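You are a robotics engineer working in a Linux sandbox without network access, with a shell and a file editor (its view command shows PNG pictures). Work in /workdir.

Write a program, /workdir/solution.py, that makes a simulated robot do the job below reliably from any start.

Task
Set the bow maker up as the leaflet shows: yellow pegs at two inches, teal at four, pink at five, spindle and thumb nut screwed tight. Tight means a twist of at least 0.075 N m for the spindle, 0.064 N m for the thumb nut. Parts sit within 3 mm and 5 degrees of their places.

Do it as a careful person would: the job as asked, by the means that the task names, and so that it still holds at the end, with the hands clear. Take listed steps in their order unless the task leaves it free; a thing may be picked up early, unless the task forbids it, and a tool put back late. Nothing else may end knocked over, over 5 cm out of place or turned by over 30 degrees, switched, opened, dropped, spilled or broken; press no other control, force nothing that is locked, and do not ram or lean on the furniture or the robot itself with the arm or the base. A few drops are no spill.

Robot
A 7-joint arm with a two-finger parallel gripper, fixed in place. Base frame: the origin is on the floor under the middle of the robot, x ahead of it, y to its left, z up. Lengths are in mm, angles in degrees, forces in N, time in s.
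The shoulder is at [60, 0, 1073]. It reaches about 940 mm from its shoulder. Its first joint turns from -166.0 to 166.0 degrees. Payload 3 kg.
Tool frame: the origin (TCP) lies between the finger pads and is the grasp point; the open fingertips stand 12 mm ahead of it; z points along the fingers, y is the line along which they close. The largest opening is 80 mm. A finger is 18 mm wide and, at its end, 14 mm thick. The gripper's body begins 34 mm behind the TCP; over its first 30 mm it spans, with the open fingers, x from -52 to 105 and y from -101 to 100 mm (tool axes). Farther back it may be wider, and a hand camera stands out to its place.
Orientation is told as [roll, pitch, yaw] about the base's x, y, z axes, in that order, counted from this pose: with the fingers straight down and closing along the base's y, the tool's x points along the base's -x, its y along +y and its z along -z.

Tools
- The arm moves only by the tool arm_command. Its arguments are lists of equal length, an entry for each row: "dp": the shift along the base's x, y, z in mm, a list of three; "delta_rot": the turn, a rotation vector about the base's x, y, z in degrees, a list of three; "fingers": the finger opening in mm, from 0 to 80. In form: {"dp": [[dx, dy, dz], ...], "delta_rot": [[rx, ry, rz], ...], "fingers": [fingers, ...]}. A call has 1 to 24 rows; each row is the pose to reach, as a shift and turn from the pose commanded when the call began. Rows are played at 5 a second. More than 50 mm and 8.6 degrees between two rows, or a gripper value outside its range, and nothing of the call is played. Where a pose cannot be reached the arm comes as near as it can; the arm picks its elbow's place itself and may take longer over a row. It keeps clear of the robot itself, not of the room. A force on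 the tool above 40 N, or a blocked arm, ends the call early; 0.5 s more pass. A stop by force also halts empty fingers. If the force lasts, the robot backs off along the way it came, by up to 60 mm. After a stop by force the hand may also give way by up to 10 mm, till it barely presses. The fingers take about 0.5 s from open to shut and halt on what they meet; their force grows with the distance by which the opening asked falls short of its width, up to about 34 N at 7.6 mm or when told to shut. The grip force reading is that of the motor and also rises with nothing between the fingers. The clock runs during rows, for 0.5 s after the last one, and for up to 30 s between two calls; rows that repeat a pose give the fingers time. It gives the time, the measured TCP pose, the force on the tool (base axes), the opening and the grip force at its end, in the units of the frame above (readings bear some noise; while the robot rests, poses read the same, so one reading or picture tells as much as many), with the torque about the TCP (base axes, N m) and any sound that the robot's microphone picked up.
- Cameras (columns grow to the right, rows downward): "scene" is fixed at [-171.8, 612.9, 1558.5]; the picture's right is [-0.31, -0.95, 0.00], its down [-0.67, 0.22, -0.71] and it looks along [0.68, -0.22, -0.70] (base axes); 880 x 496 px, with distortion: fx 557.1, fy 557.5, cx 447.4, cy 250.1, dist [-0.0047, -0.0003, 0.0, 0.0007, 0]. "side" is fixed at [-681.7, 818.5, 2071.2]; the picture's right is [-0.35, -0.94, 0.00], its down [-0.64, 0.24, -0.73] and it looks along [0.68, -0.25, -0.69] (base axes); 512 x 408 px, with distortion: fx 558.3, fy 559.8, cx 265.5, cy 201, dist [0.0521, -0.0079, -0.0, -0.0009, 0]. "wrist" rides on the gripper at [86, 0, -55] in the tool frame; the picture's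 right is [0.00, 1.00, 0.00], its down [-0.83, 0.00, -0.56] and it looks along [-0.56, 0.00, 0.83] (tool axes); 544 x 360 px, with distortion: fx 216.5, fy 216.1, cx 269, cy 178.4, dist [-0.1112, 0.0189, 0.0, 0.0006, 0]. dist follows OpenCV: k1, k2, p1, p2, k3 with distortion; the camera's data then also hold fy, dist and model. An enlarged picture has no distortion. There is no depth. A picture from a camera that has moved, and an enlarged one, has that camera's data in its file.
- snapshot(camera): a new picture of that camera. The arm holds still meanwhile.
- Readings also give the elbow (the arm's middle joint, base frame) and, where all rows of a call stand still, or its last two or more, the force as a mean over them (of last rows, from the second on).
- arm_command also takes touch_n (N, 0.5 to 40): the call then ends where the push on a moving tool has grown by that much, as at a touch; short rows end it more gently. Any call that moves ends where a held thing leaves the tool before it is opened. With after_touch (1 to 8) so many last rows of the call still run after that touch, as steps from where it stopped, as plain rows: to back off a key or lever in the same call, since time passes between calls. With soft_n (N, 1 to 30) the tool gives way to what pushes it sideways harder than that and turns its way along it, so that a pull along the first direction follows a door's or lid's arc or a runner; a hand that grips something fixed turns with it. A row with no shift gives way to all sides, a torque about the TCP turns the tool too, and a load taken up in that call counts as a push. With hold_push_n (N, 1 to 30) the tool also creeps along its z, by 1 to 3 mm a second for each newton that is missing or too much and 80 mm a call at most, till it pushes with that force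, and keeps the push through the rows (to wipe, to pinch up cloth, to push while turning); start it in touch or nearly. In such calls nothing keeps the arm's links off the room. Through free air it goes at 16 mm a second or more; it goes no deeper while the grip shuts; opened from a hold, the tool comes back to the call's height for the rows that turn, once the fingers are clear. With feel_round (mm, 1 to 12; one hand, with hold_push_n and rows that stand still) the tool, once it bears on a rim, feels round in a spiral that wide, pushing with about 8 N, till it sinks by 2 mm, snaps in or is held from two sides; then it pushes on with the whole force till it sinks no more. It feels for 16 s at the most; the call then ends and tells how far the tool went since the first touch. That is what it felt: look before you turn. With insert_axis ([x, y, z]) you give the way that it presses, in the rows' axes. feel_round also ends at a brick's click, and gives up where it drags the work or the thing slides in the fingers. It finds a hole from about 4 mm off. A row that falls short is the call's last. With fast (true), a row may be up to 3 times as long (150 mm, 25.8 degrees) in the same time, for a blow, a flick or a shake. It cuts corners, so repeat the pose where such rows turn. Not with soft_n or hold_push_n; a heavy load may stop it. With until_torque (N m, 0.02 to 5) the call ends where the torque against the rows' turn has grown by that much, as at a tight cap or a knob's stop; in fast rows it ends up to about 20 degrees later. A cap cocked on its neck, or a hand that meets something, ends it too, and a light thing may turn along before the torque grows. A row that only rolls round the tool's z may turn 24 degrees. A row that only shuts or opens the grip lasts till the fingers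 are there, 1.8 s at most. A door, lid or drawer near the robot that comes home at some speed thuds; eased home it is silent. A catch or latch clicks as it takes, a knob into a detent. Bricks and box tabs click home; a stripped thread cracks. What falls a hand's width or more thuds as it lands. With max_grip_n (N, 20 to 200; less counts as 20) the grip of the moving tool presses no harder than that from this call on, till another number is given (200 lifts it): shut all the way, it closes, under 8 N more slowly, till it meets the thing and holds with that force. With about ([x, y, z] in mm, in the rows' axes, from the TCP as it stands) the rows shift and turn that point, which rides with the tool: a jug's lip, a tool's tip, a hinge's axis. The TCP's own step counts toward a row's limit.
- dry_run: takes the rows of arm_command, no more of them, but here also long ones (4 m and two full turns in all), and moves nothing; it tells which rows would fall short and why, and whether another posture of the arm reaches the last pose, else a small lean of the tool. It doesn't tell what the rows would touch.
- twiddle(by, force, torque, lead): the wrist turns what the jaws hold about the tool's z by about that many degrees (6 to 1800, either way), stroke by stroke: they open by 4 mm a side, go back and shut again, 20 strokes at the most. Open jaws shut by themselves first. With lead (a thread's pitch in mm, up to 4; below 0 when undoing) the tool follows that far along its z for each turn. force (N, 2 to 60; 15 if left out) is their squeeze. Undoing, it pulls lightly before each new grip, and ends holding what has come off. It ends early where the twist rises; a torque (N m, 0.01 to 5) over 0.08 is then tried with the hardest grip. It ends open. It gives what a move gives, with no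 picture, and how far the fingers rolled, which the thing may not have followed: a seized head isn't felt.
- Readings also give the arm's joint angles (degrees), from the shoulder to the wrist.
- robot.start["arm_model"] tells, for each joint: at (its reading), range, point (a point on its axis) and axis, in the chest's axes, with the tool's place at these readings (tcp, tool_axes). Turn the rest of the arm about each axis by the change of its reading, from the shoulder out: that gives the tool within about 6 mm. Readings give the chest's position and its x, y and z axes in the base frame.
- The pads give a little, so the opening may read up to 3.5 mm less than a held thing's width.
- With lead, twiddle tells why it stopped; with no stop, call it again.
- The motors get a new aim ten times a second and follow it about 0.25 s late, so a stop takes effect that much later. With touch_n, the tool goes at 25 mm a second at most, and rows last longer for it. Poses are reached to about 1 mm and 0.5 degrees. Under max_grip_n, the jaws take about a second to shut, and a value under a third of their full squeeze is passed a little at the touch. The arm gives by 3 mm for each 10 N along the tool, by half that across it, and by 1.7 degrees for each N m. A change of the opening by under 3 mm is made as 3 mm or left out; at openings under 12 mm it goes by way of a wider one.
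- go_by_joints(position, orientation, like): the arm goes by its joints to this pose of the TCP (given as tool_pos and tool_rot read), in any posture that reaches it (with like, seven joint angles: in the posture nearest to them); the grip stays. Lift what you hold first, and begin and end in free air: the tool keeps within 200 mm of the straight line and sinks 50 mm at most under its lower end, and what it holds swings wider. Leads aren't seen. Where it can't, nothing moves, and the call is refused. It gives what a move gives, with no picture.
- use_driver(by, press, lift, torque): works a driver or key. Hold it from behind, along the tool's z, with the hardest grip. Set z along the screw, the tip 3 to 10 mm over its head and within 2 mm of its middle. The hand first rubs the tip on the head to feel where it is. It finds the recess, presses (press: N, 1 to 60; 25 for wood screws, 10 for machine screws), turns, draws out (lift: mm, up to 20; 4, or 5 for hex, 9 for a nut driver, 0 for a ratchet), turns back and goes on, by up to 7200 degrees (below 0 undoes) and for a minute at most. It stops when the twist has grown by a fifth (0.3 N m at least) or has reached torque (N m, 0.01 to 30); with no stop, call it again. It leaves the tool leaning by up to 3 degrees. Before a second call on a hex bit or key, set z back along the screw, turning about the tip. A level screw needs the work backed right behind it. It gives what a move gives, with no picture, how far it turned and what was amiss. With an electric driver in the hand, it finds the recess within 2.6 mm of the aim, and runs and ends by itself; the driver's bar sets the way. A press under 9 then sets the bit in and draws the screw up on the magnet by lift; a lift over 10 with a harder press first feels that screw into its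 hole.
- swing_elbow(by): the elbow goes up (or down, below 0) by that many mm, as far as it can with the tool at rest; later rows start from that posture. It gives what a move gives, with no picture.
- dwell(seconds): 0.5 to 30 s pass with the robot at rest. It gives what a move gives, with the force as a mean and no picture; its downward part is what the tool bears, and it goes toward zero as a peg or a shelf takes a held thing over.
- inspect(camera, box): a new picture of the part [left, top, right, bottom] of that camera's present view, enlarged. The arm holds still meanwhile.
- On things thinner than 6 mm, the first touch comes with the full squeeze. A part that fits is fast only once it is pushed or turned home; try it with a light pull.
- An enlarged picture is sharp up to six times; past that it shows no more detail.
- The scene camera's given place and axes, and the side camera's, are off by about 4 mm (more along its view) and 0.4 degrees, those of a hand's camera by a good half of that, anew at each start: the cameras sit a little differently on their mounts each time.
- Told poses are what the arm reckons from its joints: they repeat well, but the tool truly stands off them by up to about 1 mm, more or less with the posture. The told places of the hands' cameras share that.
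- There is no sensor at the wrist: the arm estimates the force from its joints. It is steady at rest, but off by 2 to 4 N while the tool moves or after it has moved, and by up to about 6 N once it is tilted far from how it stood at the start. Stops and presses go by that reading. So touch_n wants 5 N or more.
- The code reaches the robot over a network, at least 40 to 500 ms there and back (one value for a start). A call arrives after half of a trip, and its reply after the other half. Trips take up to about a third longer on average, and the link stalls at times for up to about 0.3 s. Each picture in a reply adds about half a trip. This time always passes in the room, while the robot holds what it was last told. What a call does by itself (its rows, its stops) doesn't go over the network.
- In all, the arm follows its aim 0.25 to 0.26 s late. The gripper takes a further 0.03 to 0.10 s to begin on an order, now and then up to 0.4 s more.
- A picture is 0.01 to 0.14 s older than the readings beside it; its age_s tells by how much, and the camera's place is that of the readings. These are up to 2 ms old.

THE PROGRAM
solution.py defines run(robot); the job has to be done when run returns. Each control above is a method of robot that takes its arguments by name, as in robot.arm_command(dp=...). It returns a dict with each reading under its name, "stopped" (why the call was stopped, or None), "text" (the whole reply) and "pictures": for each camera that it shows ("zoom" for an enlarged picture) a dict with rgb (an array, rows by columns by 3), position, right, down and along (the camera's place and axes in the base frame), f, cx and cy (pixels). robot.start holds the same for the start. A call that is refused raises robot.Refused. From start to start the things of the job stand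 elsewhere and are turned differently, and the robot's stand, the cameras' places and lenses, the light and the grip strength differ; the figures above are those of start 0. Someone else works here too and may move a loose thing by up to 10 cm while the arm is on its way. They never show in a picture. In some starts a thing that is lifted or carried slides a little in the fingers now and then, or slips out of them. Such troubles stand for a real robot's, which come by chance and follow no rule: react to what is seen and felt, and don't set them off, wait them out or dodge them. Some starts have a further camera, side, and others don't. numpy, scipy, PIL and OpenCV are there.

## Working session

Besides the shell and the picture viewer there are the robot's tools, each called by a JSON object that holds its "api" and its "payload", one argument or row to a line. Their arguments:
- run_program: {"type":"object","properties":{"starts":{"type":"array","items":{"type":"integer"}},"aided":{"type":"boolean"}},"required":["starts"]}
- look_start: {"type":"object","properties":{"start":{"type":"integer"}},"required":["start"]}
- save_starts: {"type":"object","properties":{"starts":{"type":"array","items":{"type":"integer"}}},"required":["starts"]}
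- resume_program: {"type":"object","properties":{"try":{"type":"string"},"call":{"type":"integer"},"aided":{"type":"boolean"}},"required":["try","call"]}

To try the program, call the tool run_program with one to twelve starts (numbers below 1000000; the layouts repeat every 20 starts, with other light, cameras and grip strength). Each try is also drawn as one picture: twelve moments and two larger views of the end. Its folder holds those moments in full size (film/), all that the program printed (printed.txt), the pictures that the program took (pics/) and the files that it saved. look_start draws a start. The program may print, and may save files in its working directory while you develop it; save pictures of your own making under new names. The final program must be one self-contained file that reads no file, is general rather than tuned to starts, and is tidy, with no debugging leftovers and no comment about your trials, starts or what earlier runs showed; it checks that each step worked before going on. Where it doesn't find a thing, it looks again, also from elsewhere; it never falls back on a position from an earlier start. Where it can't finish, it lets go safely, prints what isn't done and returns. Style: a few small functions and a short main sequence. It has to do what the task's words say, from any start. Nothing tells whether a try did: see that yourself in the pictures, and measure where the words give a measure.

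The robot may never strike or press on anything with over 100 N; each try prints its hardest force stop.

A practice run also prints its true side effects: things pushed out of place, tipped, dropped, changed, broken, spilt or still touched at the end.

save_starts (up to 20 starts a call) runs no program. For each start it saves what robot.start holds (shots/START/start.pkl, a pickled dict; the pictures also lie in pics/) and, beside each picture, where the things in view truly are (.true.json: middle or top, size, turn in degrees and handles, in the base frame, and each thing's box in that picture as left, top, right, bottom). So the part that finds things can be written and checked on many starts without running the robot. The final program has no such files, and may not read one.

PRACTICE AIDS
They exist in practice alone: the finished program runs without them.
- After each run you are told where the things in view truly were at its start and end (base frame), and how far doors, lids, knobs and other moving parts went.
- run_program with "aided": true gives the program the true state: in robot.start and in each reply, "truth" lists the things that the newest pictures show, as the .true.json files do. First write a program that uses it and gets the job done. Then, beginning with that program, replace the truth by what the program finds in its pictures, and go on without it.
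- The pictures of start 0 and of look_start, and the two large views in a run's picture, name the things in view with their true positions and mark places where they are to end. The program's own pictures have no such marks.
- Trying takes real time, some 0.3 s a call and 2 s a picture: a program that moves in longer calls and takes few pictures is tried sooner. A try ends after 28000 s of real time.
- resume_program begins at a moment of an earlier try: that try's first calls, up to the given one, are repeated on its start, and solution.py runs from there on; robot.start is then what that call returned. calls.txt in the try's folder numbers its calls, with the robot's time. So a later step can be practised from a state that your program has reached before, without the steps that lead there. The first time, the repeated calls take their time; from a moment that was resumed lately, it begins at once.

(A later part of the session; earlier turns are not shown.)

```bash
cd /workdir && cat src/40_edges.py src/45_colour.py src/50_arm.py
```

```text
# ---------------------------------------------------------------- fitting a shape to the edges in pictures

def outline_in(view, thing, others):
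    """The points of the thing's edges that the view shows, with the directions along them and outward."""
    eye = apply(inverse(thing.frame), view.eye)
    solids = [solid for solid in thing.solids if solid.colour]
    points, along = zip(*(solid.edges(np.clip(solid.half.max() / 20, 1.2, 6), eye) for solid in solids))
    outward = [(each - solid.middle) / np.maximum(solid.half, 1) for each, solid in zip(points, solids)]
    points, along, outward = (np.vstack(each) @ thing.frame[:3, :3].T for each in (points, along, outward))
    points += thing.place
    seen = view.contains(view.project(points), 4) & ~view.hidden(points, [thing, *others])
    return points[seen], along[seen], outward[seen]


class Trace:
    """The visible outline of a thing in a view, and the edges of the picture that lie near each of its points."""

    def __init__(self, view, thing, others, reach):
        self.points, along, outward = outline_in(view, thing, [view.hand, *others])
        self.across = unit(np.cross(along, self.points - view.eye))
        self.across *= np.where((self.across * outward).sum(-1, keepdims=True) < 0, -1, 1)
        self.offsets = self.strengths = np.zeros((0, 5))
        self.pixel = 1 / view.scale(self.points)
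        if len(self.points):
            self.find_edges(view, along, reach)

    def find_edges(self, view, along, reach):
        step = max(np.median(self.pixel) / 2, 0.07)
        offsets = step * np.arange(-int(reach / step) - 4, int(reach / step) + 5)
        lines = self.points[:, None] + offsets[:, None] * self.across[:, None]
        colours = np.mean([sample(view.rgb, view.project(lines + shift * max(0.3, 1.5 * step) * along[:, None]))
                           for shift in range(-2, 3)], axis=0)
        change = length(gaussian_filter1d(colours, 2.0, axis=1, order=1, mode="nearest") @ CONTRAST.T)
        before, here, after = change[:, :-2], change[:, 1:-1], change[:, 2:]
        contrast = here / (colours[:, 1:-1].mean(-1) + 25) * ((here > before) & (here >= after))
        exact = offsets[1:-1] + step * (after - before) / np.maximum(2 * (2 * here - before - after), 1e-6)
        best = np.argsort(-contrast, axis=1)[:, :5]
        self.offsets = np.take_along_axis(exact, best, 1)
        self.strengths = 1 - np.exp(-(np.take_along_axis(contrast, best, 1) / 0.025) ** 2)

    def slopes(self, frame):
        """How far each point moves across its edge for a shift along, or a turn about, the axes of a frame."""
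        moments = np.cross(self.points - frame[:3, 3], self.across)
        return np.hstack([self.across @ frame[:3, :3], np.radians(moments @ frame[:3, :3])])


CONTRAST = np.array([[0.33, 0.33, 0.33], [1.8, -1.8, 0], [0.6, 0.6, -1.2]])
OUTLINE_DOUBT = 0.12


def align(traces, slopes, doubt, blur):
    """The change, of about the size of the doubt, that lays the outlines on the edges, and the share that then fits."""
    offsets, strengths, pixel = (np.concatenate([getattr(trace, name) for trace in traces])
                                 for name in ("offsets", "strengths", "pixel"))
    if len(offsets) < 12:
        return 0 * doubt, 0.0
    slopes = np.insert(np.vstack(slopes) * doubt, 0, OUTLINE_DOUBT, axis=1)

    def matches(change, width):
        return strengths * np.exp(-0.5 * ((offsets - (slopes @ change)[:, None]) / np.maximum(width, 0.6 * pixel)[:, None]) ** 2)

    trials = np.random.default_rng(0).normal(size=(400, len(doubt) + 1)) * np.linspace(0, 1.2, 400)[:, None] ** 0.5
    change = max(trials, key=lambda trial: matches(trial, blur).max(1).mean() - 0.003 * trial @ trial)
    for width in np.geomspace(1.5 * blur, blur / 2, 12):
        match = matches(change, width)
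        weights, aims = match.max(1) / np.maximum(width, 0.6 * pixel) ** 2, offsets[np.arange(len(match)), match.argmax(1)]
        weighted = slopes.T * weights * 20 / len(match)
        change = np.linalg.solve(weighted @ slopes + np.eye(len(change)), weighted @ aims)
    return change[1:] * doubt, matches(change, blur).max(1).mean()


def fit(thing, views, others, doubt, pivot=None):
    """The thing's pose by the views, and how well it fits. The doubt is that of its shift and turn at the pivot."""
    doubt = np.array(doubt, float)
    pivot = pose(thing.place) if pivot is None else pivot
    for blur, share in ((max(doubt[:3].max() / 3, 0.5), 1.0), (0.4, 0.4)):
        traces = [Trace(view, thing, others, 7 * blur) for view in views]
        change, quality = align(traces, [trace.slopes(pivot) for trace in traces], share * doubt, blur)
        thing = thing.at(pivot @ pose(change[:3], change[3:]) @ inverse(pivot) @ thing.frame)
    return thing.frame, quality


def sweep(thing, view, spread, pivot, count=12000):
    """Out of many poses round the thing's own, those whose outlines run most along edges of the picture."""
    changes = np.random.default_rng(0).uniform(-1, 1, (count, 6)) * np.linspace(0.3, 2.6, count)[:, None] * spread
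    moves = np.tile(np.eye(4), (count, 1, 1))
    moves[:, :3, 3], moves[:, :3, :3] = changes[:, :3], Rotation.from_rotvec(changes[:, 3:], degrees=True).as_matrix()
    moves = pivot @ moves @ inverse(pivot)
    points, along, _ = outline_in(view, thing, [])
    some = np.linspace(0, len(points) - 1, 90).astype(int)
    pixels, ahead = (view.project(each[some] @ moves[:, :3, :3].transpose(0, 2, 1) + moves[:, None, :3, 3])
                     for each in (points, points + along))
    normals = unit(ahead - pixels) @ [1j, -1]
    edges = sample(edge_field(view, view.scale(thing.place)), pixels) @ [1, 1j] * view.contains(pixels)
    frames = moves[np.argsort(-(edges / normals ** 2).real.mean(-1))] @ thing.frame
    return distinct(frames, 4)


def edge_field(view, scale):
    """At each pixel, the direction across the edges within a millimetre or so, with its angle doubled."""
    smooth = cv2.GaussianBlur(view.rgb, (0, 0), max(1, 0.3 * scale))
    down, right = np.gradient(smooth @ CONTRAST.T, axis=(0, 1)) / (smooth.mean(-1, keepdims=True) + 25) * scale
    field = ((right + 1j * down) ** 2).sum(-1)
    field /= abs(field) + 0.1 ** 2
    return cv2.GaussianBlur(np.dstack([field.real, field.imag]).astype(np.float32), (0, 0), 0.7 * scale)
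# ---------------------------------------------------------------- finding a shape by its colours
# A tint is log(red / green), log(blue / green) and log(brightness), each less that of the table top.

TINTS = {"table": [((0.005, 0.005, 0), (0.055, 0.075, 0.9))],
         "print": [((0.12, 0.09, 0.1), (0.06, 0.08, 0.7)), ((0.22, -0.1, -0.3), (0.13, 0.25, 0.6))],
         "wood": [((0.27, -0.13, 0.05), (0.07, 0.09, 0.6))],
         "cork": [((0.29, -0.04, 0.1), (0.09, 0.08, 0.45))],
         "white": [((0.12, 0.1, 0.3), (0.07, 0.08, 0.6)), ((0.18, 0.02, 0.05), (0.06, 0.08, 0.5))],
         "glare": [((0, 0.17, 0.55), (0.13, 0.1, 0.45))],
         "ribbon": [((0.7, 0.32, -0.4), (0.45, 0.22, 0.6))],
         "steel": [((0.12, 0.08, -0.1), (0.085, 0.1, 0.6))],
         "brown": [((0.37, -0.08, -0.55), (0.1, 0.13, 0.45)), ((0.27, 0.05, -0.1), (0.09, 0.08, 0.35))],
         "dowel": [((0.37, -0.2, -0.95), (0.14, 0.13, 0.45))],
         "brass": [((0.31, -0.6, -0.3), (0.16, 0.3, 0.8))],
         "yellow": [((0.33, -1.1, -0.3), (0.1, 0.55, 0.7))],
         "teal": [((-0.6, 0.11, -0.5), (0.47, 0.13, 0.6))],
         "pink": [((0.59, 0.3, 0), (0.14, 0.2, 0.5))]}


def tint_of(rgb):
    shade = np.log(rgb + 10)
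    return np.stack([shade[..., 0] - shade[..., 1], shade[..., 2] - shade[..., 1], shade.mean(-1)], axis=-1)


def likeness(tints, colour):
    """How much tints look like a colour, from 0 to 1; not a number where there is no colour to go by."""
    if not colour:
        return np.full(tints.shape[:-1], np.nan)
    gaps = np.min([(((tints - mean) / span) ** 2).sum(-1) for name in colour.split() for mean, span in TINTS[name]], 0)
    return 1 / (1 + gaps ** 2)


class Evidence:
    """Where a view shows a colour, or a change, that the things already known don't account for."""

    def __init__(self, view, table_tint, known, earlier=None):
        self.view = view
        self.tints = tint_of(cv2.GaussianBlur(view.rgb, (0, 0), 0.8)) - table_tint
        self.likeness = functools.cache(functools.partial(likeness, self.tints))
        self.rays = view.rays(grid(*(np.arange(0.0, size) for size in view.size))[..., :2].copy())
        self.depth = np.full(self.tints.shape[:2], 1e4)
        self.expected = likeness(self.tints, "")
        self.old_depth, self.change = self.compare(earlier) if earlier else (0 * self.depth,) * 2
        for thing in (view.hand, *known):
            self.account_for(thing)

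    def compare(self, earlier):
        """For each pixel, its depth in an earlier view from the same place, and how much it has changed since."""
        pixels = earlier.view.project(self.view.eye + 300 * self.rays)
        shift = self.tints - sample(earlier.tints, pixels)
        change = length((shift - np.median(shift, axis=(0, 1))) * [2, 1.3, 1])
        return sample(earlier.depth, pixels), np.clip(3 * change - 0.55, -0.3, 0.45)

    def render(self, thing):
        """The box round the thing, and in it its depth and how much the picture looks like it."""
        corners = np.vstack([solid.middle + solid.half * CORNERS for solid in thing.body])
        pixels = np.clip(self.view.project(apply(thing.frame, corners)), 2, self.view.size).astype(int)
        (left, top), (right, bottom) = pixels.min(0) - 2, pixels.max(0) + 3
        box = np.s_[top:bottom, left:right]
        depths = thing.entries(self.view.eye, self.rays[box])
        looks = np.array([self.likeness(solid.colour)[box] for solid in thing.body])
        return box, depths.min(0), np.take_along_axis(looks, depths.argmin(0)[None], 0)[0]

    def account_for(self, thing):
        box, depth, looks = self.render(thing)
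        nearer, as_before = depth < self.depth[box], abs(depth - self.old_depth[box]) < 4
        expected = np.maximum(looks, 0.3) - as_before * self.change[box]
        self.depth[box][nearer], self.expected[box][nearer] = depth[nearer], expected[nearer]

    def gain(self, thing):
        """How many more pixels the thing accounts for than it contradicts, and how many it covers."""
        box, depth, looks = self.render(thing)
        support = (looks - self.expected[box])[depth < self.depth[box]]
        return np.array([np.nansum(support), np.isfinite(support).sum()])

    def support(self, points, colour):
        """The weighted support for each row of points being of that colour, and the weight."""
        pixels = self.view.project(points)
        column, row = np.moveaxis(np.clip(pixels + 0.5, 0, self.view.size - 1).astype(int), -1, 0)
        support = self.likeness(colour)[row, column] - self.expected[row, column]
        in_sight = self.view.contains(pixels) & (length(points - self.view.eye) < self.depth[row, column] + 2)
        weights = self.view.scale(points) * (in_sight & np.isfinite(support))
        return np.array([np.nansum(support * weights, -1), weights.sum(-1)])


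def gain(thing, evidence):
    return sum(each.gain(thing) for each in evidence)


def presence(thing, evidence):
    """How well the views bear out that the thing is there, from -1 to 1."""
    explained, covered = gain(thing, evidence)
    return explained / (covered + 20)


def likely_poses(thing, rest, floor, evidence):
    """A rough search for the thing, resting in this way on any point of the floor."""
    core, size = thing.body[0], max(solid.half.max() for solid in thing.body)
    probes = (floor + rest[:3, 3])[:, None] + 0.6 * core.half[:2].min() * circle(4)
    support, weight = sum(each.support(probes, core.colour) for each in evidence)
    seeds = floor[np.argsort(-support / (weight + 1))[:int(100 + size ** 2 / 3)]][::1 + int(size / 30) ** 2]
    turns = [0] if tilt_of(rest) < 1 and core.round else range(0, 360, 12)
    frames = np.array([pose(seed, turn * Z) @ rest for seed in seeds for turn in turns])
    if thing.faces_robot:
        frames = frames[(frames[:, :3, 1] * unit(frames[:, :3, 3] * [1, 1, 0])).sum(-1) > 0.3]
    areas = np.array([solid.half.prod() ** (2 / 3) for solid in thing.body])
    support, weight = sum(each.support(solid.filling(count) @ frames[:, :3, :3].transpose(0, 2, 1)
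                                       + frames[:, None, :3, 3], solid.colour) for each in evidence
                          for solid, count in zip(thing.body, 1 + (50 * areas / areas.sum()).astype(int)))
    return distinct(frames[np.argsort(-support / (weight + 8))], 20)


def search(thing, rests, floor, evidence):
    """For each of these ways to rest, the pose in which the thing accounts for most of what the views show."""
    thing = replace(thing, solids=[solid for solid in (*thing.body, *thing.load) if solid.colour])
    for rest in rests:
        rough = itertools.islice(likely_poses(thing, rest, floor, evidence), 3)
        found = [climb(thing.at(frame), evidence) for frame in rough]
        if found:
            yield max(found, key=lambda each: gain(each, evidence)[0] * abs(presence(each, evidence))).frame


def climb(thing, evidence):
    size = max(solid.half.max() for solid in thing.body)
    stride, best = 2 + size / 10, gain(thing, evidence)[0]
    while stride > 0.9:
        before = best
        for x, y, turn in stride * np.vstack([np.eye(3), -np.eye(3)]):
            moved = thing.at(placed(spin(np.degrees(turn / size) * Z) @ thing.frame, thing.place + [x, y, 0]))
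            explained = gain(moved, evidence)[0]
            if explained > best + 0.1:
                thing, best = moved, explained
        if best == before:
            stride /= 2
    return thing
# ---------------------------------------------------------------- the arm

UPPER_ARM, FOREARM = 327.0, 393.0
MID_ROLL = 45.0     # the tool's yaw, counted from its bearing, with the last joint in the middle of its range


def bearing(tool):
    return heading(tool[:3, 3] - 207 * tool[:3, 2] - SHOULDER)


def lean_and_roll(tool):
    """The turn that tilts the tool from upright, and about how far its last joint is from the middle."""
    lean = turn_between(-Z, tool[:3, 2])
    return lean, wrap(heading(-(spin(-lean) @ tool)[:3, 0]) - bearing(tool) - MID_ROLL)


def upright(place, roll=0.0):
    return pose(place, (heading(place - SHOULDER) + MID_ROLL + roll) * Z) @ DOWN


def stretch(tool):
    return length(apply(tool, wrist_of(tool)) - SHOULDER)


def wrist_bend(tool):
    """About how far the fingers point below the line of the forearm. Near zero, the wrist may flip over."""
    reach, span = unit(apply(tool, wrist_of(tool)) - SHOULDER), stretch(tool)
    forearm = np.arcsin(-reach[2]) + np.arccos((span ** 2 + FOREARM ** 2 - UPPER_ARM ** 2) / (2 * span * FOREARM))
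    return np.degrees(np.arctan2(-tool[2, 2], tool[:2, 2] @ unit(reach[:2])) - forearm) - 12


def pressing(tool, force):
    """Where to aim so as to press down at this pose: under load the arm gives way upward and outward."""
    outward = unit((tool[:3, 3] - SHOULDER) * [1, 1, 0])
    return pose(-(3 + 0.7 * force) * Z - 0.2 * max(0, force - 9) * outward) @ tool


def between(start, end, step=40.0, turn=7.5):
    """Poses on the straight way from one to another, turning the way that the last joint allows."""
    (lean, roll), (end_lean, end_roll) = lean_and_roll(start), lean_and_roll(end)
    yaw = end_roll - roll + wrap(bearing(end) - bearing(start))
    yaw = wrap(yaw) if abs(yaw) > 335 else yaw
    shift = end[:3, 3] - start[:3, 3]
    count = 1 + int(max(length(shift) / step, (abs(yaw) + length(end_lean - lean)) / turn))
    return [placed(spin(lean + share * (end_lean - lean)) @ spin(share * yaw * Z) @ spin(-lean) @ start,
                   start[:3, 3] + share * shift) for share in np.arange(1, count + 1) / count]


class Arm:
    def __init__(self, robot):
        self.robot, self.opening, self.is_shut = robot, OPEN, False
        self.held = self.grip = None    # the part in the fingers, and the tool's pose in that part's axes
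        self.note(robot.start)

    def note(self, reply):
        turn = Rotation.from_euler("xyz", reply["tool_rot"], degrees=True).as_rotvec(degrees=True)
        self.tool = pose(reply["tool_pos"], turn) @ DOWN
        self.width, self.joints = reply["gripper_width"], reply["joint angles"]
        if self.held:
            self.held.frame = self.tool @ inverse(self.grip)
            if self.width < 2:
                lost, self.held = self.held, None
                lost.frame = None
                raise Failure(f"the {lost.name} slipped out of the fingers")
        return reply["stopped"]

    def rows(self, path):
        turns = [0 * Z]
        for tool in path:
            turn = turn_of(tool @ inverse(self.tool))
            turns.append(min(turn, turn - 360 * unit(turn), key=lambda each: length(each - turns[-1])))
        return dict(dp=[(tool[:3, 3] - self.tool[:3, 3]).tolist() for tool in path],
                    delta_rot=[turn.tolist() for turn in turns[1:]],
                    fingers=[0.0 if self.is_shut else float(self.opening)] * len(path))

    def follow(self, path, **options):
        """Go through these poses, and tell why that stopped early, if it did."""
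        for first in range(0, len(path), 22):
            stopped = self.note(self.robot.arm_command(**self.rows(path[first:first + 22]), **options))
            if stopped:
                return stopped

    def move(self, goal, step=40.0):
        stopped = self.follow(between(self.tool, goal, step) + [goal])
        if not stopped and gap(self.tool, goal) > 2.5:
            stopped = self.follow(between(self.tool, goal, step) + [goal])
        if stopped or gap(self.tool, goal) > 7:
            raise Failure(f"the arm stopped short: {stopped or 'out of reach'}")

    def feel(self, goal, force=8.0, step=4.0):
        """Go slowly, and tell whether something was in the way."""
        return bool(self.follow(between(self.tool, goal, step), touch_n=force))

    def can_follow(self, stops):
        path = [tool for leg in zip([self.tool, *stops], stops) for tool in between(*leg, step=500, turn=60)]
        return not self.robot.dry_run(**self.rows(path[:24])).get("would fall short")

    def straighten(self, goal):
        """Go to a pose in free air, with the elbow up and the wrist the usual way round."""
        angles = Rotation.from_matrix((goal @ DOWN)[:3, :3]).as_euler("xyz", degrees=True)
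        self.note(self.robot.go_by_joints(position=goal[:3, 3].tolist(), orientation=angles.tolist(),
                                          like=[float(bearing(goal)), -20, 0, 135, 0, 65, 0]))

    def back_off(self, distance):
        self.move(self.tool @ pose(-distance * Z), step=20)

    def open(self, opening):
        self.held, self.opening, self.is_shut = None, min(opening, OPEN), False
        self.follow([self.tool])

    def shut(self, force):
        self.is_shut = True
        self.follow([self.tool] * 2, max_grip_n=force)
```

```bash
cd /workdir && cat src/55_cell.py src/60_survey.py
```

```text
# ---------------------------------------------------------------- what is known of the workplace

class Cell:
    def __init__(self, robot):
        self.robot, self.arm = robot, Arm(robot)
        self.mount, self.lens, self.table_tint, self.first_sight = CAMERA, None, None, {}
        self.board, self.table, self.walls = Thing("board", BOARD), Thing("table", []), Thing("walls", [], margin=10)
        self.parts, self.mishaps = parts_in_order(), []     # mishaps: the tool's poses where something failed
        self.loose = {thing.name: thing for thing in surroundings() + sorted(
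            self.parts, key=lambda part: (not part.homes, -sum(solid.half.prod() for solid in part.body)))}

    def things(self, *but):
        """All things whose places are known."""
        return [thing for thing in (self.board, self.table, self.walls, *self.loose.values())
                if thing.frame is not None and thing not in but]

    def homes(self, thing):
        """The poses in which it can stand in a hole or on a post."""
        bases = {base.name: base.frame for base in self.things()}
        return [bases[name] @ home for name, home in thing.homes if name in bases]

    def seat(self, part):
        return self.board.frame @ pose(part.seat)

    def view(self, points=None):
        """A picture by the hand's camera, enlarged round these points if any are given."""
        camera, fingers = self.arm.tool @ self.mount, hand(self.arm.tool, self.arm.width)
        if points is None or self.lens is None:
            picture = self.lens = self.robot.snapshot(camera="wrist")["pictures"]["wrist"]
        if points is not None:
            box = View(self.lens, camera).box_round(points)
            picture = self.robot.inspect(camera="wrist", box=box)["pictures"]["zoom"]
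        return View(picture, camera, fingers)

    def close_up(self, thing, border=10.0):
        return self.view(thing.outline()[::3, None] + border * CORNERS)


# ---------------------------------------------------------------- keeping clear of things

class Room:
    """The obstacles, ready for asking how far something stays from them."""

    def __init__(self, things):
        self.things = things
        self.broad = [thing for thing in things if thing.body[0].half[:2].max() > 15]
        outlines = [thing.outline() for thing in things]
        self.points = np.vstack(outlines)
        self.margins = np.repeat([thing.margin for thing in things], [len(outline) for outline in outlines])

    def clearance(self, mover):
        outline = mover.outline()
        near = ((self.points > outline.min(0) - 30) & (self.points < outline.max(0) + 30)).all(-1)
        return min((mover.distance(self.points[near]) - self.margins[near]).min(initial=20),
                   *(thing.distance(outline).min() - thing.margin for thing in self.broad))

    def hides(self, eye, point):
        return any(thing.entries(eye, point - eye).min() < 0.97 for thing in self.things)


def travel(cell, goal):
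    """Take the hand, with what it holds, to a pose by the lowest way that is clear."""
    arm, room = cell.arm, Room(cell.things(cell.arm.held))

    def clearance(tool):
        under_way = min(gap(tool, arm.tool), gap(tool, goal))
        movers = [hand(tool, arm.width if arm.held else arm.opening)]
        if arm.held:
            movers += [arm.held.at(raised(tool, -sag) @ inverse(arm.grip)) for sag in (0, min(under_way / 2, 18))]
        return min(map(room.clearance, movers)) + max(0, 10 - under_way / 5)

    best, route = min(0, clearance(arm.tool)) - 0.5, None
    for stops in routes(cell, arm.tool, goal):
        least = min(clearance(tool) for leg in zip([arm.tool, *stops], stops) for tool in between(*leg, step=15))
        if least > best and arm.can_follow(stops):
            best, route = least, stops
        if best > 8:
            break
    if route is None:
        raise Failure("there is no clear way for the hand")
    for stop in route:
        arm.move(stop, step=15 if arm.held else 40)


def routes(cell, start, goal):
    """Ever higher ways between two poses: straight across, or round by the front of the board."""
    ends = apply(inverse(cell.board.frame), [start[:3, 3], goal[:3, 3]])
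    front = apply(cell.board.frame, [np.clip(ends[:, 0].mean(), -200, 100), -70, 0])
    for lift in (0, 20, 40, 60, 85, 110, 140, 180, 230, 300):
        height = min(start[2, 3], goal[2, 3]) + lift
        up, over = (raised(tool, max(0, height - tool[2, 3])) for tool in (start, goal))
        detour = [placed(tool, [*front[:2], height]) for tool in (start, goal)]
        for stops in ([up, over], [up, *detour, over])[:1 + (lift > 100)]:
            yield [stop for stop in stops if min(gap(stop, start), gap(stop, goal)) > 1] + [goal]
# ---------------------------------------------------------------- finding the board

TABLE_HEIGHTS = (740, 700, 780, 820, 660, 860, 900)


def spot_board(view, height):
    """How well the board's pattern of dark marks shows at this height, and in which pose."""
    step = 3.0
    plane = grid(np.arange(-900, 1100, step), np.arange(-1000, 1000, step), height)
    pixels = view.project(plane)
    shade = np.log(sample(view.rgb[..., 0], pixels) + 8)
    spots = np.minimum(cv2.morphologyEx(shade, cv2.MORPH_BLACKHAT, np.ones((7, 7))), 0.6) * view.contains(pixels)
    marks = np.array([*PEG_HOLES, *np.add(PEG_HOLES, (0, -35)), *DOWEL_HOLES, *np.add(SLOT, [(0, -6), (0, 6)]), INSERT])
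    patch, best = grid(*[np.arange(-86, 87) * step] * 2), (0, None)
    for yaw in range(0, 360, 3):
        local = apply(spin(-yaw * Z), patch)
        inside = BOARD[0].distance(local) <= 0
        marked = np.zeros(inside.shape)
        marked[inside] = length(local[inside][:, None, :2] - marks).min(-1) < 6.5
        kernel = marked / marked.sum() - 1.5 * inside / inside.sum()
        _, score, _, (column, row) = cv2.minMaxLoc(cv2.filter2D(spots, -1, kernel))
        if score > best[0]:
            best = score, pose(plane[row, column], yaw * Z)
    return best


def overviews(cell):
    """Pictures of the room: by the fixed cameras, then by the hand's camera from several sides."""
    for camera in ("scene", "side"):
        with contextlib.suppress(cell.robot.Refused):
            yield View(cell.robot.snapshot(camera=camera)["pictures"][camera])
    for angle in (60, 20, -20, -60):
        cell.arm.move(upright(SHOULDER + apply(spin(angle * Z), [420, 0, 30]), -MID_ROLL))
        yield cell.view()


def over_board(cell, x, y, z):
    """The upright pose, within reach, nearest to this place in the board's axes."""
    offset = apply(cell.board.frame, [x, y, z]) - SHOULDER
    offset[:2] = unit(offset[:2]) * np.clip(length(offset[:2]), 340, 740)
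    return placed(cell.board.frame @ spin(90 * Z) @ DOWN, SHOULDER + offset)


def find_board(cell):
    for view in overviews(cell):
        for height in TABLE_HEIGHTS:
            score, cell.board.frame = spot_board(view, height + BOARD_HEIGHT)
            if score > 0.19:
                cell.arm.follow(between(cell.arm.tool, over_board(cell, -50, -60, 240)))
                near = cell.view()
                for doubt in ([12, 12, 6, 0, 0, 1.5], [4, 4, 4, 0, 0, 1]):
                    cell.board.frame, quality = fit(cell.board, [near], [], doubt)
                if quality > 0.5:
                    return
    raise Failure("the board was not found")


def calibrate(cell):
    """Work out the board's pose, and how the camera sits on the hand, from several views of the board."""
    views = []
    for x, yaw, pitch, roll in ((20, 0, 0, -20), (0, -75, 0, 0), (-30, 0, -25, 0), (-60, 75, 0, 0),
                                (-90, 0, 0, 20), (-170, 0, 0, 0)):
        aim = cell.board.frame @ pose((x, -25, 0))
        tool = aim @ spin((90 + yaw) * Z) @ DOWN @ spin(pitch * Y + roll * X) @ pose(-160 * Z)
        if cell.arm.can_follow([tool]):
            cell.arm.move(tool)
            views.append(cell.view(apply(aim, 100 * circle(12))))
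    doubt = np.array([3, 3, 3, 0, 0, 0.5, 3, 3, 4, 0.4, 0.4, 0.4])
    for blur, share in ((1.5, 1), (0.7, 0.5), (0.4, 0.5), (0.4, 0.5)):
        for view in views:
            view.frame = view.hand.frame @ cell.mount
        traces = [Trace(view, cell.board, [], 7 * blur) for view in views]
        slopes = [np.hstack([trace.slopes(cell.board.frame), -trace.slopes(view.frame)])
                  for trace, view in zip(traces, views)]
        change, quality = align(traces, slopes, share * doubt, blur)
        cell.board.frame = cell.board.frame @ pose(change[:3], change[3:6])
        cell.mount = cell.mount @ pose(change[6:9], change[9:])
    if quality < 0.45:
        raise Failure("the views of the board don't agree")


# ---------------------------------------------------------------- finding the loose things

LOOKOUTS = ([(-340, -100, 240), (-120, -120, 240), (90, -120, 240), (290, -100, 240)],
            [(300, 10, 190), (100, 30, 190), (-110, 30, 190), (-330, 10, 190)],
            [(-400, -220, 260), (-150, -240, 260), (100, -240, 260), (350, -220, 260)])


def measure_table(cell, views):
    """Take the table's colour from beside the board, and its extent from where that colour shows."""
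    local = grid(np.arange(-800, 800, 4.0), np.arange(-500, 500, 4.0), -BOARD_HEIGHT)
    points, beside = apply(cell.board.frame, local), abs(BOARD[0].distance(local) - 45) < 30
    tints = np.array([tint_of(sample(view.rgb, view.project(points))) for view in views])
    seen = np.array([view.contains(view.project(points)) & ~view.hidden(points, [view.hand]) for view in views])
    cell.table_tint = np.median(tints[seen & beside], axis=0)
    top = (seen & (likeness(tints - cell.table_tint, "table") > 0.6)).any(0)
    _, labels = cv2.connectedComponents(cv2.medianBlur(top.astype(np.uint8), 7))
    top = local[labels == 1 + np.bincount(labels[beside], minlength=2)[1:].argmax()]
    (left, front, _), (right, back, _) = top.min(0), top.max(0)
    cell.table.solids = [slab((left, right), (front, back), (-80, -BOARD_HEIGHT), "table")]
    cell.walls.solids = [slab(xs, ys, (-80, 800)) for xs, ys in (
        ((left, right), (back, back + 300)), ((left - 300, left), (front, back)), ((right, right + 300), (front, back)))]
    cell.table.frame = cell.walls.frame = cell.board.frame


def floor_for(cell, thing):
    """Points on all the tops that the thing can have come to rest on."""
    bases = [cell.table]
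    if isinstance(thing, Part):
        bases += [base for base in cell.things() if base.body[0].colour == "wood"]
    tops = [(base.frame, base.body[0].middle - base.body[0].half, base.body[0].middle + base.body[0].half)
            for base in bases]
    return np.vstack([apply(frame, grid(np.arange(low[0], high[0], 5), np.arange(low[1], high[1], 5), high[2]))
                      .reshape(-1, 3) for frame, low, high in tops])


def weigh(cell, thing, guesses, evidence, doubt=(2, 2, 0, 0, 0, 2), odds=1.0):
    """Those guesses at the thing's pose that the views bear out, each corrected and with its score."""
    views, others, result = [each.view for each in evidence], cell.things(thing), []
    for guess in guesses:
        vacant = all(length(other.place - guess[:3, 3]) > 5 for other in others)
        if vacant and presence(thing.at(guess), evidence) > -0.1:
            frame, quality = fit(thing.at(guess), views, others, doubt)
            support = presence(thing.at(frame), evidence)
            if quality > max(0.3, 0.5 - 1.5 * support):
                result.append((odds * (support + 0.2) * quality, frame))
    return result


def look_for(cell, thing, evidence):
    """Scored poses of a missing thing: in a hole or on a post, on a top, or leaning on something."""
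    floor, room = floor_for(cell, thing), Room(cell.things(cell.table, cell.walls))

    def found(rests, most_room=np.inf):
        return [frame @ spin(flip * X) for frame in search(thing, rests, floor, evidence) for flip in thing.flips
                if -10 < room.clearance(thing.at(frame)) < most_room]

    if not isinstance(thing, Part):
        return weigh(cell, thing, found(thing.rests), evidence)
    homes = [*cell.homes(thing), cell.seat(thing)]
    at_home = weigh(cell, thing, homes, evidence, odds=1.05)
    if at_home and not cell.first_sight:
        return at_home
    askew = found([resting(thing, tilt) for tilt in range(15, 90 if thing.two_ended else 180, 15)], most_room=7)
    askew += [raised(home, height) for home in homes for height in (3, 11, 19)]
    return [*at_home, *weigh(cell, thing, found(thing.rests), evidence),
            *weigh(cell, thing, askew, evidence, doubt=(2, 2, 3, 6, 6, 3), odds=0.85)]


def settle(thing, scored, evidence):
    """Put the thing at the best of these poses, if there is any."""
    _, thing.frame = max(scored, key=lambda each: each[0], default=(0, None))
    for each in evidence if scored else []:
        each.account_for(thing)


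def take_stock(cell, views, wanted):
    """Check these loose things against the views, and search for those that aren't where they were."""
    known = cell.things(*(thing for thing in cell.loose.values() if not thing.fixed))
    evidence = [Evidence(view, cell.table_tint, known, cell.first_sight.get(rank)) for rank, view in enumerate(views)]
    for thing in wanted:
        if thing.frame is not None and not thing.fixed:
            settle(thing, weigh(cell, thing, [thing.frame], evidence), evidence)
    for thing in wanted:
        if thing.frame is None:
            settle(thing, look_for(cell, thing, evidence), evidence)
    return evidence


def look_round(cell, lookouts):
    views = []
    for lookout in lookouts:
        travel(cell, over_board(cell, *lookout))
        if cell.arm.opening < OPEN:
            cell.arm.open(OPEN)
        views.append(cell.view())
    return views


def survey(cell):
    """Look over the table, first for what is in the hand's way, then from more places till every part is found."""
    views = look_round(cell, LOOKOUTS[0])
    measure_table(cell, views)
    take_stock(cell, views, [thing for thing in cell.loose.values() if thing not in cell.parts])
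    for lookouts in LOOKOUTS[1:]:
        views += look_round(cell, lookouts)
        measure_table(cell, views)
        evidence = take_stock(cell, views, cell.loose.values())
        if all(thing.frame is not None for thing in cell.loose.values()):
            cell.first_sight = cell.first_sight or dict(enumerate(evidence))
            break


def find_again(cell, part):
    if not part.fixed:
        part.frame = None
    survey(cell)
    if part.frame is None:
        raise Failure(f"the {part.name} was not found")


def anything_moved(cell):
    """Whether a picture from here contradicts the known place of a loose thing."""
    loose = [thing for thing in cell.things() if thing.name in cell.loose and not thing.fixed]
    evidence = Evidence(cell.view(), cell.table_tint, cell.things(*loose))
    for thing in sorted(loose, key=lambda each: -each.outline()[:, 2].max()):
        explained, covered = evidence.gain(thing)
        if explained < -0.25 * covered - 40:
            return True
        evidence.account_for(thing)
    return False
```

```bash
cd /workdir && cat src/70_plan.py src/90_main.py
```

```text
# ---------------------------------------------------------------- choosing how to take a part and where to put it

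STANDOFF = 55.0     # from where the hand looks at a part before it takes it
MOST_LEAN = 62.0    # of the hand


@dataclass
class Plan:
    cost: float
    grip: np.ndarray        # the tool's pose in the part's axes
    catch: np.ndarray       # the same before the fingers shut, which may turn the part
    width: float
    opening: float
    source: np.ndarray = None
    target: np.ndarray = None
    final: bool = False     # the target is the part's seat


def is_lying(frame):
    return tilt_of(frame) > 45


def is_straight(grip):
    """Whether a part that is held so can be turned on its thread."""
    return tilt_of(grip) > 172


def grip_from_aside(hold, pitch, bite):
    """Fingers pitched from pointing along the part's axis, with their tips reaching past it by the bite."""
    reach = abs(spin(pitch * Y)[0, :3]) @ [9, 0, 12]
    return pose((np.sign(pitch) * (reach - bite), 0, hold), pitch * Y) @ DOWN


def pinches(cost, grip, width, skew=0):
    """Plans for a grip, with more or with less play. With a skew, the fingers turn the part so far as they shut."""
    pivot, slant = pose(grip[2, 3] * Z), np.radians(abs(skew))
    catch = pivot @ spin(skew * X) @ inverse(pivot) @ grip
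    return [Plan(cost + extra, grip, catch, width, min(OPEN, (width + play + 18 * np.sin(slant)) / np.cos(slant)))
            for extra, play in ((0, 10), (3, 6))]


def standing_grips(part, straight):
    for (rank, hold), pitch in itertools.product(enumerate(part.holds), [0] if straight else range(-45, 46, 15)):
        yield from pinches(0.6 * rank + abs(pitch) / 10, pose(hold * Z, pitch * Y) @ DOWN, part.width)


def lying_grips(part):
    """The ways to take a lying part: by its flanks, by its flanks askew, or by its ends."""
    core, collared = part.body[0], part.name == "spindle"
    holds = [*part.holds, 0] + [-hold for hold in part.holds if not (part.two_ended or collared)]
    bites = (12, 7, 4.7, 3.7) if core.round else (4.7, 1.7)
    for (rank, hold), side in itertools.product(enumerate(holds), (1, -1)):
        width = part.width if hold else 2 * core.half[1]
        for pitch, bite in itertools.product((48, 58, 75, 90, 115, 135), bites):
            yield from pinches(0.6 * rank + 12 / bite, grip_from_aside(hold, side * pitch, bite), width)
        for pitch, skew in itertools.product((55, 90, 125), () if part.is_ring else (20, -20, 40, -40, 58, -58)):
            yield from pinches(12 + abs(skew) / 10, grip_from_aside(hold, side * pitch, bites[-1]), width, skew)
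    for side, shift, bite in itertools.product((90, -90), (0, 5, -5, 8, -8), (-7.4,) if collared else (4.7, 1.7)):
        if 2 * core.half[2] < OPEN - 10:
            grip = pose((bite - 12, shift, 0), 90 * Y) @ spin(side * Z)
            yield from pinches(7 + abs(shift) / 4 + (bite == 1.7), grip, 2 * core.half[2] + 1)


@functools.cache
def symmetries(is_round, reversible):
    return np.array([spin(flip * X) @ spin(turn * Z)
                     for flip in (0, 180)[:1 + reversible] for turn in range(0, 360, 15 if is_round else 180)])


def alike_poses(part, frame):
    """The poses in which the part is the same as in this one."""
    if part.body[0].round and is_lying(frame):
        frame = frame @ spin(heading(frame[2]) * Z)
    return frame @ symmetries(part.body[0].round, bool(part.two_ended and is_lying(frame)))


def stances(cell, room, part, grip, opening, frames):
    """Those poses of the part in which the hand has room to hold it so, each with a cost and the hand's roll."""
    result, frames = [], np.reshape(frames, (-1, 4, 4))
    tips = apply(grip, fingertips(opening)) @ frames[:, :3, :3].transpose(0, 2, 1) + frames[:, None, :3, 3]
    possible = np.all([thing.distance(tips).min(1) > 1.2 for thing in (cell.table, *room.broad)], axis=0)
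    for frame in frames[possible & ((frames @ grip)[:, 2, 2] < -np.cos(np.radians(MOST_LEAN)))]:
        tool = frame @ grip
        lean, roll = lean_and_roll(tool)
        if abs(roll) > 150 - length(lean) / 2 or stretch(tool) > 704:
            continue
        hands = [hand(tool @ pose(-back * Z), opening) for back in (0, 25, STANDOFF)]
        clearance = room.clearance(hands[0])
        if clearance > 1.2 and min(hands[0].distance(part.at(frame).outline()).min(),
                                   *map(room.clearance, hands[1:])) > 1.2 < cell.table.distance(hands[0].outline()).min():
            blind = room.hides((hands[1].frame @ cell.mount)[:3, 3], apply(frame, grip[2, 3] / 2 * Z))
            strain = (length(lean) / 20 + abs(roll + MID_ROLL) / 200 + max(0, stretch(tool) - 680) / 10
                      + max(0, 15 - wrist_bend(tool)) * length(lean) / 300)
            mishaps = sum(gap(tool, other) < 80 for other in cell.mishaps)
            result.append((strain + 0.7 * max(0, 7 - clearance) + 2 * blind + mishaps, roll, frame))
    return result


def ways_to_take(cell, room, part, plan):
    """The stances for taking the part from where it is, with room for it to turn as the fingers shut."""
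    if cell.arm.held:
        return [(0, lean_and_roll(cell.arm.tool)[1], part.frame)]
    starts = stances(cell, room, part, plan.catch, plan.opening, alike_poses(part, part.frame))
    if gap(plan.catch, plan.grip) < 1:
        return starts
    turned = [part.at(frame @ plan.catch @ inverse(plan.grip)) for _, _, frame in starts]
    return [start for start, after in zip(starts, turned)
            if min(room.clearance(after), cell.table.distance(after.outline()).min()) > -2.5]


def plan_move(cell, part, targets, straight=False):
    """The best way to bring the part to one of these poses, the earlier ones first, or None."""
    arm, room, plans = cell.arm, Room(cell.things(part, cell.table)), []
    ways = standing_grips(part, straight) if straight or not is_lying(part.frame) else lying_grips(part)
    if arm.held:
        ways = [] if straight and not is_straight(arm.grip) else [Plan(0, arm.grip, arm.grip, arm.width, arm.opening)]
    targets = [alike_poses(part, target) for target in targets]
    for way in sorted(ways, key=lambda each: each.cost):
        if len(plans) > 30 and plans[30].cost < way.cost:
            break
        starts = ways_to_take(cell, room, part, way)
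        for rank, frames in enumerate(targets if starts else []):
            ends = stances(cell, room, part, way.grip, way.opening, frames)
            plans += [replace(way, cost=way.cost + 0.3 * rank + start[0] + end[0] + abs(start[1] - end[1]) / 200,
                              source=start[2], target=end[2]) for start in starts for end in ends]
        plans.sort(key=lambda each: each.cost)
    return first_in_reach(arm, plans)


def first_in_reach(arm, plans):
    while plans:
        take, leave = plans[0].source @ plans[0].catch, plans[0].target @ plans[0].grip
        fetch = [take] if arm.held else [take @ pose(-STANDOFF * Z), take, raised(take, 60)]
        if arm.can_follow([*fetch, raised(leave, 50), leave, leave @ pose(-STANDOFF * Z)]):
            return plans[0]
        if arm.can_follow(fetch):
            plans = [plan for plan in plans if gap(plan.target @ plan.grip, leave) > 30]
        else:
            plans = [plan for plan in plans if gap(plan.source @ plan.catch, take) > 30]


def free_spots(cell, part):
    """Clear places on the table, the nearest first, each with its x pointing at the robot."""
    spots = apply(cell.board.frame, grid(np.arange(-420, 420, 20), np.arange(-200, -90, 15), -BOARD_HEIGHT)).reshape(-1, 3)
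    room = np.min([thing.distance(spots + 5 * Z) for thing in cell.things(part, cell.table)], axis=0)
    overhang = cell.table.distance(spots[:, None] + 70 * circle(8)).max(1)
    chosen = []
    for spot in spots[np.argsort(length(spots - part.place) / 15 + np.maximum(85 - room, 0) + 2 * overhang)]:
        if all(length(spot - other) > 50 for other in chosen):
            chosen.append(spot)
    return [pose(spot, heading(SHOULDER - spot) * Z) for spot in chosen[:5]]


def stands(cell, part):
    """Free places where the part can be stood upright for a moment."""
    frames = [spot @ part.rests[0] for spot in free_spots(cell, part)] if part.is_ring else cell.homes(part)
    others = [other for other in cell.things(part) if isinstance(other, Part)]
    return [frame for frame in frames if (cell.arm.held or length(frame[:3, 3] - part.place) > 5)
            and all(other.distance(part.at(frame).outline()).min() > 8 for other in others)]


def beds(cell, part):
    """Free places where the part can be laid down so that a leaning hand can take it."""
    room, found = Room(cell.things(part, cell.table)), []
    leaning = [grip_from_aside(part.holds[0], pitch, 1.7) for pitch in (48, -48)]
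    for rank, spot in enumerate(free_spots(cell, part)):
        for turn, grip in itertools.product((30, -30, 60, -60, 90, -90, 125, -125), leaning):
            bed = spot @ spin(turn * Z) @ part.rests[-1]
            bed = pose((bed[:3, 3] - part.at(bed).outline().mean(0)) * [1, 1, 0]) @ bed
            if room.clearance(part.at(bed)) > 15:
                found += [(cost + 0.3 * rank, bed, bed @ grip)
                          for cost, _, _ in stances(cell, room, part, grip, part.width + 20, bed)]
    in_reach = (bed for _, bed, tool in sorted(found, key=lambda each: each[0])
                if cell.arm.can_follow([tool @ pose(-(STANDOFF + 30) * Z), tool]))
    return list(itertools.islice(in_reach, 6))


def pushers(part, side):
    """The poses of the shut hand, in the part's axes, that are about to push it along the x of this side."""
    outline = apply(inverse(side), part.outline())
    rear = outline[outline[:, 0] < outline[:, 0].min() + 3].mean(0)
    for yaw, pitch in itertools.product(range(0, 360, 15), (0, 18, -18, 32, -32, 45, -45)):
        tool = spin(yaw * Z) @ DOWN @ spin(pitch * Y)
        tips = apply(tool, fingertips(0))
        tips = tips[tips[:, 2] < tips[:, 2].min() + 6]
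        front = tips[tips[:, 0] > tips[:, 0].max() - 1, 1]
        for aside in np.unique(np.percentile(front, (10, 50, 90)).round()) if abs(tool[0, 2]) < 0.35 else ():
            place = [rear[0] - tips[:, 0].max() - 6, rear[1] - aside, outline[:, 2].min() - tips[:, 2].min() + 1.5]
            yield inverse(part.frame) @ side @ placed(tool, place)


def slides(cell, room, part, direction):
    """The poses through which the part can slide this way, without meeting anything or leaving its top."""
    frames = [part.frame]
    for step in range(1, 14):
        moved = part.at(pose(10 * step * direction) @ part.frame)
        under = [*moved.outline().mean(0)[:2], moved.outline()[:, 2].min() - 3] + 12 * circle(4)
        if (min(thing.distance(under).max() for thing in (cell.table, *room.broad)) > 0
                or room.clearance(moved) < min(room.clearance(part), 0) - 1):
            break
        frames.append(moved.frame)
    return frames


def plan_push(cell, part):
    """The best way to push a lying part, with shut fingers, to where they can take it; or None."""
    room, plans = Room(cell.things(part, cell.table)), []
    for quarter, veers in zip(range(0, 360, 90), [(0, 15, -15, 30, -30), (0,)] * 2):
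        side = spin((heading(part.frame[:3, 2]) + quarter) * Z)
        starts = sorted(((cost, grip) for grip in pushers(part, side)
                         for cost, _, _ in stances(cell, room, part, grip, 0, part.frame)), key=lambda each: each[0])
        for veer in veers:
            left = starts
            for step, frame in enumerate(slides(cell, room, part, (side @ spin(veer * Z))[:3, 0])):
                left = [start for start in left if room.clearance(hand(frame @ start[1], 0)) > 1.2]
                if left and step % 2 and step > 2 and any(ways_to_take(cell, room, part.at(frame), way)
                                                          for way in list(lying_grips(part))[::2]):
                    plans += [Plan(cost + step / 3 + abs(veer) / 15, grip, grip, 0, 0, part.frame, frame)
                              for cost, grip in left]
                    break
    return first_in_reach(cell.arm, sorted(plans, key=lambda each: each.cost))


def choose_move(cell, part, to_seat=True):
    """The next move of the part: to its seat if that can be done, or else to where it can be taken anew."""
    plan = to_seat and plan_move(cell, part, [raised(cell.seat(part), part.release)], straight=part.pitch > 0)
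    if plan:
        return replace(plan, final=True)
    plan = plan_move(cell, part, stands(cell, part)) or plan_move(cell, part, beds(cell, part))
    if not plan and is_lying(part.frame) and not cell.arm.held:
        plan = plan_push(cell, part)
    if not plan:
        raise Failure(f"there is no room to move the {part.name}")
    return plan
# ---------------------------------------------------------------- the steps

def get_bearings(cell):
    find_board(cell)
    calibrate(cell)
    survey(cell)


def is_home(cell, part):
    """Whether the part is in its seat, once pressed down if it sticks on its way there."""
    if cell.arm.held or not is_seated(cell, part, aside=6, above=HOLE_DEPTH, tilt=15):
        return False
    for _ in range(3):
        if check_seat(cell, part):
            return True
        in_hole = is_seated(cell, part, aside=5, above=HOLE_DEPTH - 2, tilt=8) and not (part.is_ring or part.pitch)
        if not in_hole or part.place[2] < cell.seat(part)[2, 3] + 1.5:
            break
        press_home(cell, part)
    return False


def bring(cell, part):
    """Bring the part to its seat or onto its thread, by way of other places if it has to be taken anew."""
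    for _ in range(10):
        if is_home(cell, part):
            break
        plan = choose_move(cell, part)
        if not cell.arm.held and approach(cell, part, plan):
            (take if plan.opening else push)(cell, part, plan)
        if cell.arm.held and put(cell, part, plan) and plan.final and part.pitch:
            break
    else:
        raise Failure(f"the {part.name} did not come to its seat")
    part.fixed = True


def tighten(cell, part):
    """Screw the part down to its seat, and tell whether it got tight there."""
    arm = cell.arm
    grasp = upright(part.place + max(part.holds) * Z, 70)
    arm.open(part.width + 10)
    travel(cell, raised(grasp, STANDOFF))
    measure(cell, part, [cell.close_up(part)], AT_REST)
    grasp = upright(apply(part.frame, max(part.holds) * Z), 70)
    if arm.feel(grasp, force=10):
        raise Failure(f"the hand met something on its way to the {part.name}")
    for torque in (0.11, 0.11, 0.11, 0.11, 0.095, 0.085):
        reply = cell.robot.twiddle(by=1000, lead=part.pitch, torque=torque, force=40)
        tight = arm.note(reply) and reply["fingers rolled"] < 120
        if tight:
            break
    arm.open(part.width + 10)
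    part.frame = raised(part.frame, arm.tool[2, 3] - grasp[2, 3])
    arm.back_off(STANDOFF)
    if not check_seat(cell, part):
        raise Failure(f"the {part.name} is not down yet")
    return tight


def mount(cell, part):
    if cell.mishaps or part.frame is None:
        find_again(cell, part)
    if not part.fixed:
        bring(cell, part)
    if part.pitch and not tighten(cell, part):
        if part.is_ring:    # a nut that only spins is put on the other way up
            part.frame, part.fixed = part.frame @ spin(180 * X), False
            bring(cell, part)
        raise Failure(f"the {part.name} is not tight yet")
    part.frame = cell.seat(part)


def set_aside(cell):
    if cell.arm.held:
        put(cell, cell.arm.held, choose_move(cell, cell.arm.held, to_seat=False))


def carry_to_free_spot(cell):
    arm = cell.arm
    if arm.held:
        travel(cell, pose(free_spots(cell, arm.held)[0][:3, 3] + 90 * Z - arm.held.place) @ arm.tool)


def let_go(cell):
    if cell.arm.held:
        cell.arm.feel(raised(cell.arm.tool, -250))
    cell.arm.open(cell.arm.opening)
    cell.arm.back_off(STANDOFF)


def withdraw(cell):
    """Take the hand up and away from the work, and the arm into its usual posture."""
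    rest = upright(SHOULDER + 400 * unit((cell.board.place - SHOULDER) * [1, 1, 0]), -MID_ROLL)
    if not attempt(travel, cell, rest):
        cell.arm.follow(between(cell.arm.tool, placed(cell.arm.tool, [*cell.arm.tool[:2, 3], rest[2, 3]])))
    if gap(cell.arm.tool, rest) > 10 or max(abs(cell.arm.joints[2]), abs(cell.arm.joints[4])) > 45:
        cell.arm.straighten(rest)


def attempt(step, cell, *details):
    """Do a step, and tell whether it worked."""
    try:
        step(cell, *details)
    except (Failure, cell.robot.Refused) as failure:
        print(failure)
        return False
    return True


def persist(cell, part):
    """Mount the part, freeing the hand and beginning again where that fails, and tell whether it is done."""
    cell.mishaps = []
    for _ in range(8):
        if attempt(mount, cell, part):
            return True
        cell.mishaps.append(cell.arm.tool)
        for step in (set_aside, carry_to_free_spot, let_go, withdraw):
            attempt(step, cell)
    return False


def run(robot):
    cell = Cell(robot)
    to_do = list(cell.parts)
    if any(attempt(get_bearings, cell) for _ in range(3)):
        while to_do and persist(cell, to_do[0]):
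            to_do.pop(0)
        attempt(withdraw, cell)
    print("Not done: " + ", ".join(part.name for part in to_do) if to_do else "The bow maker is set up.")
```

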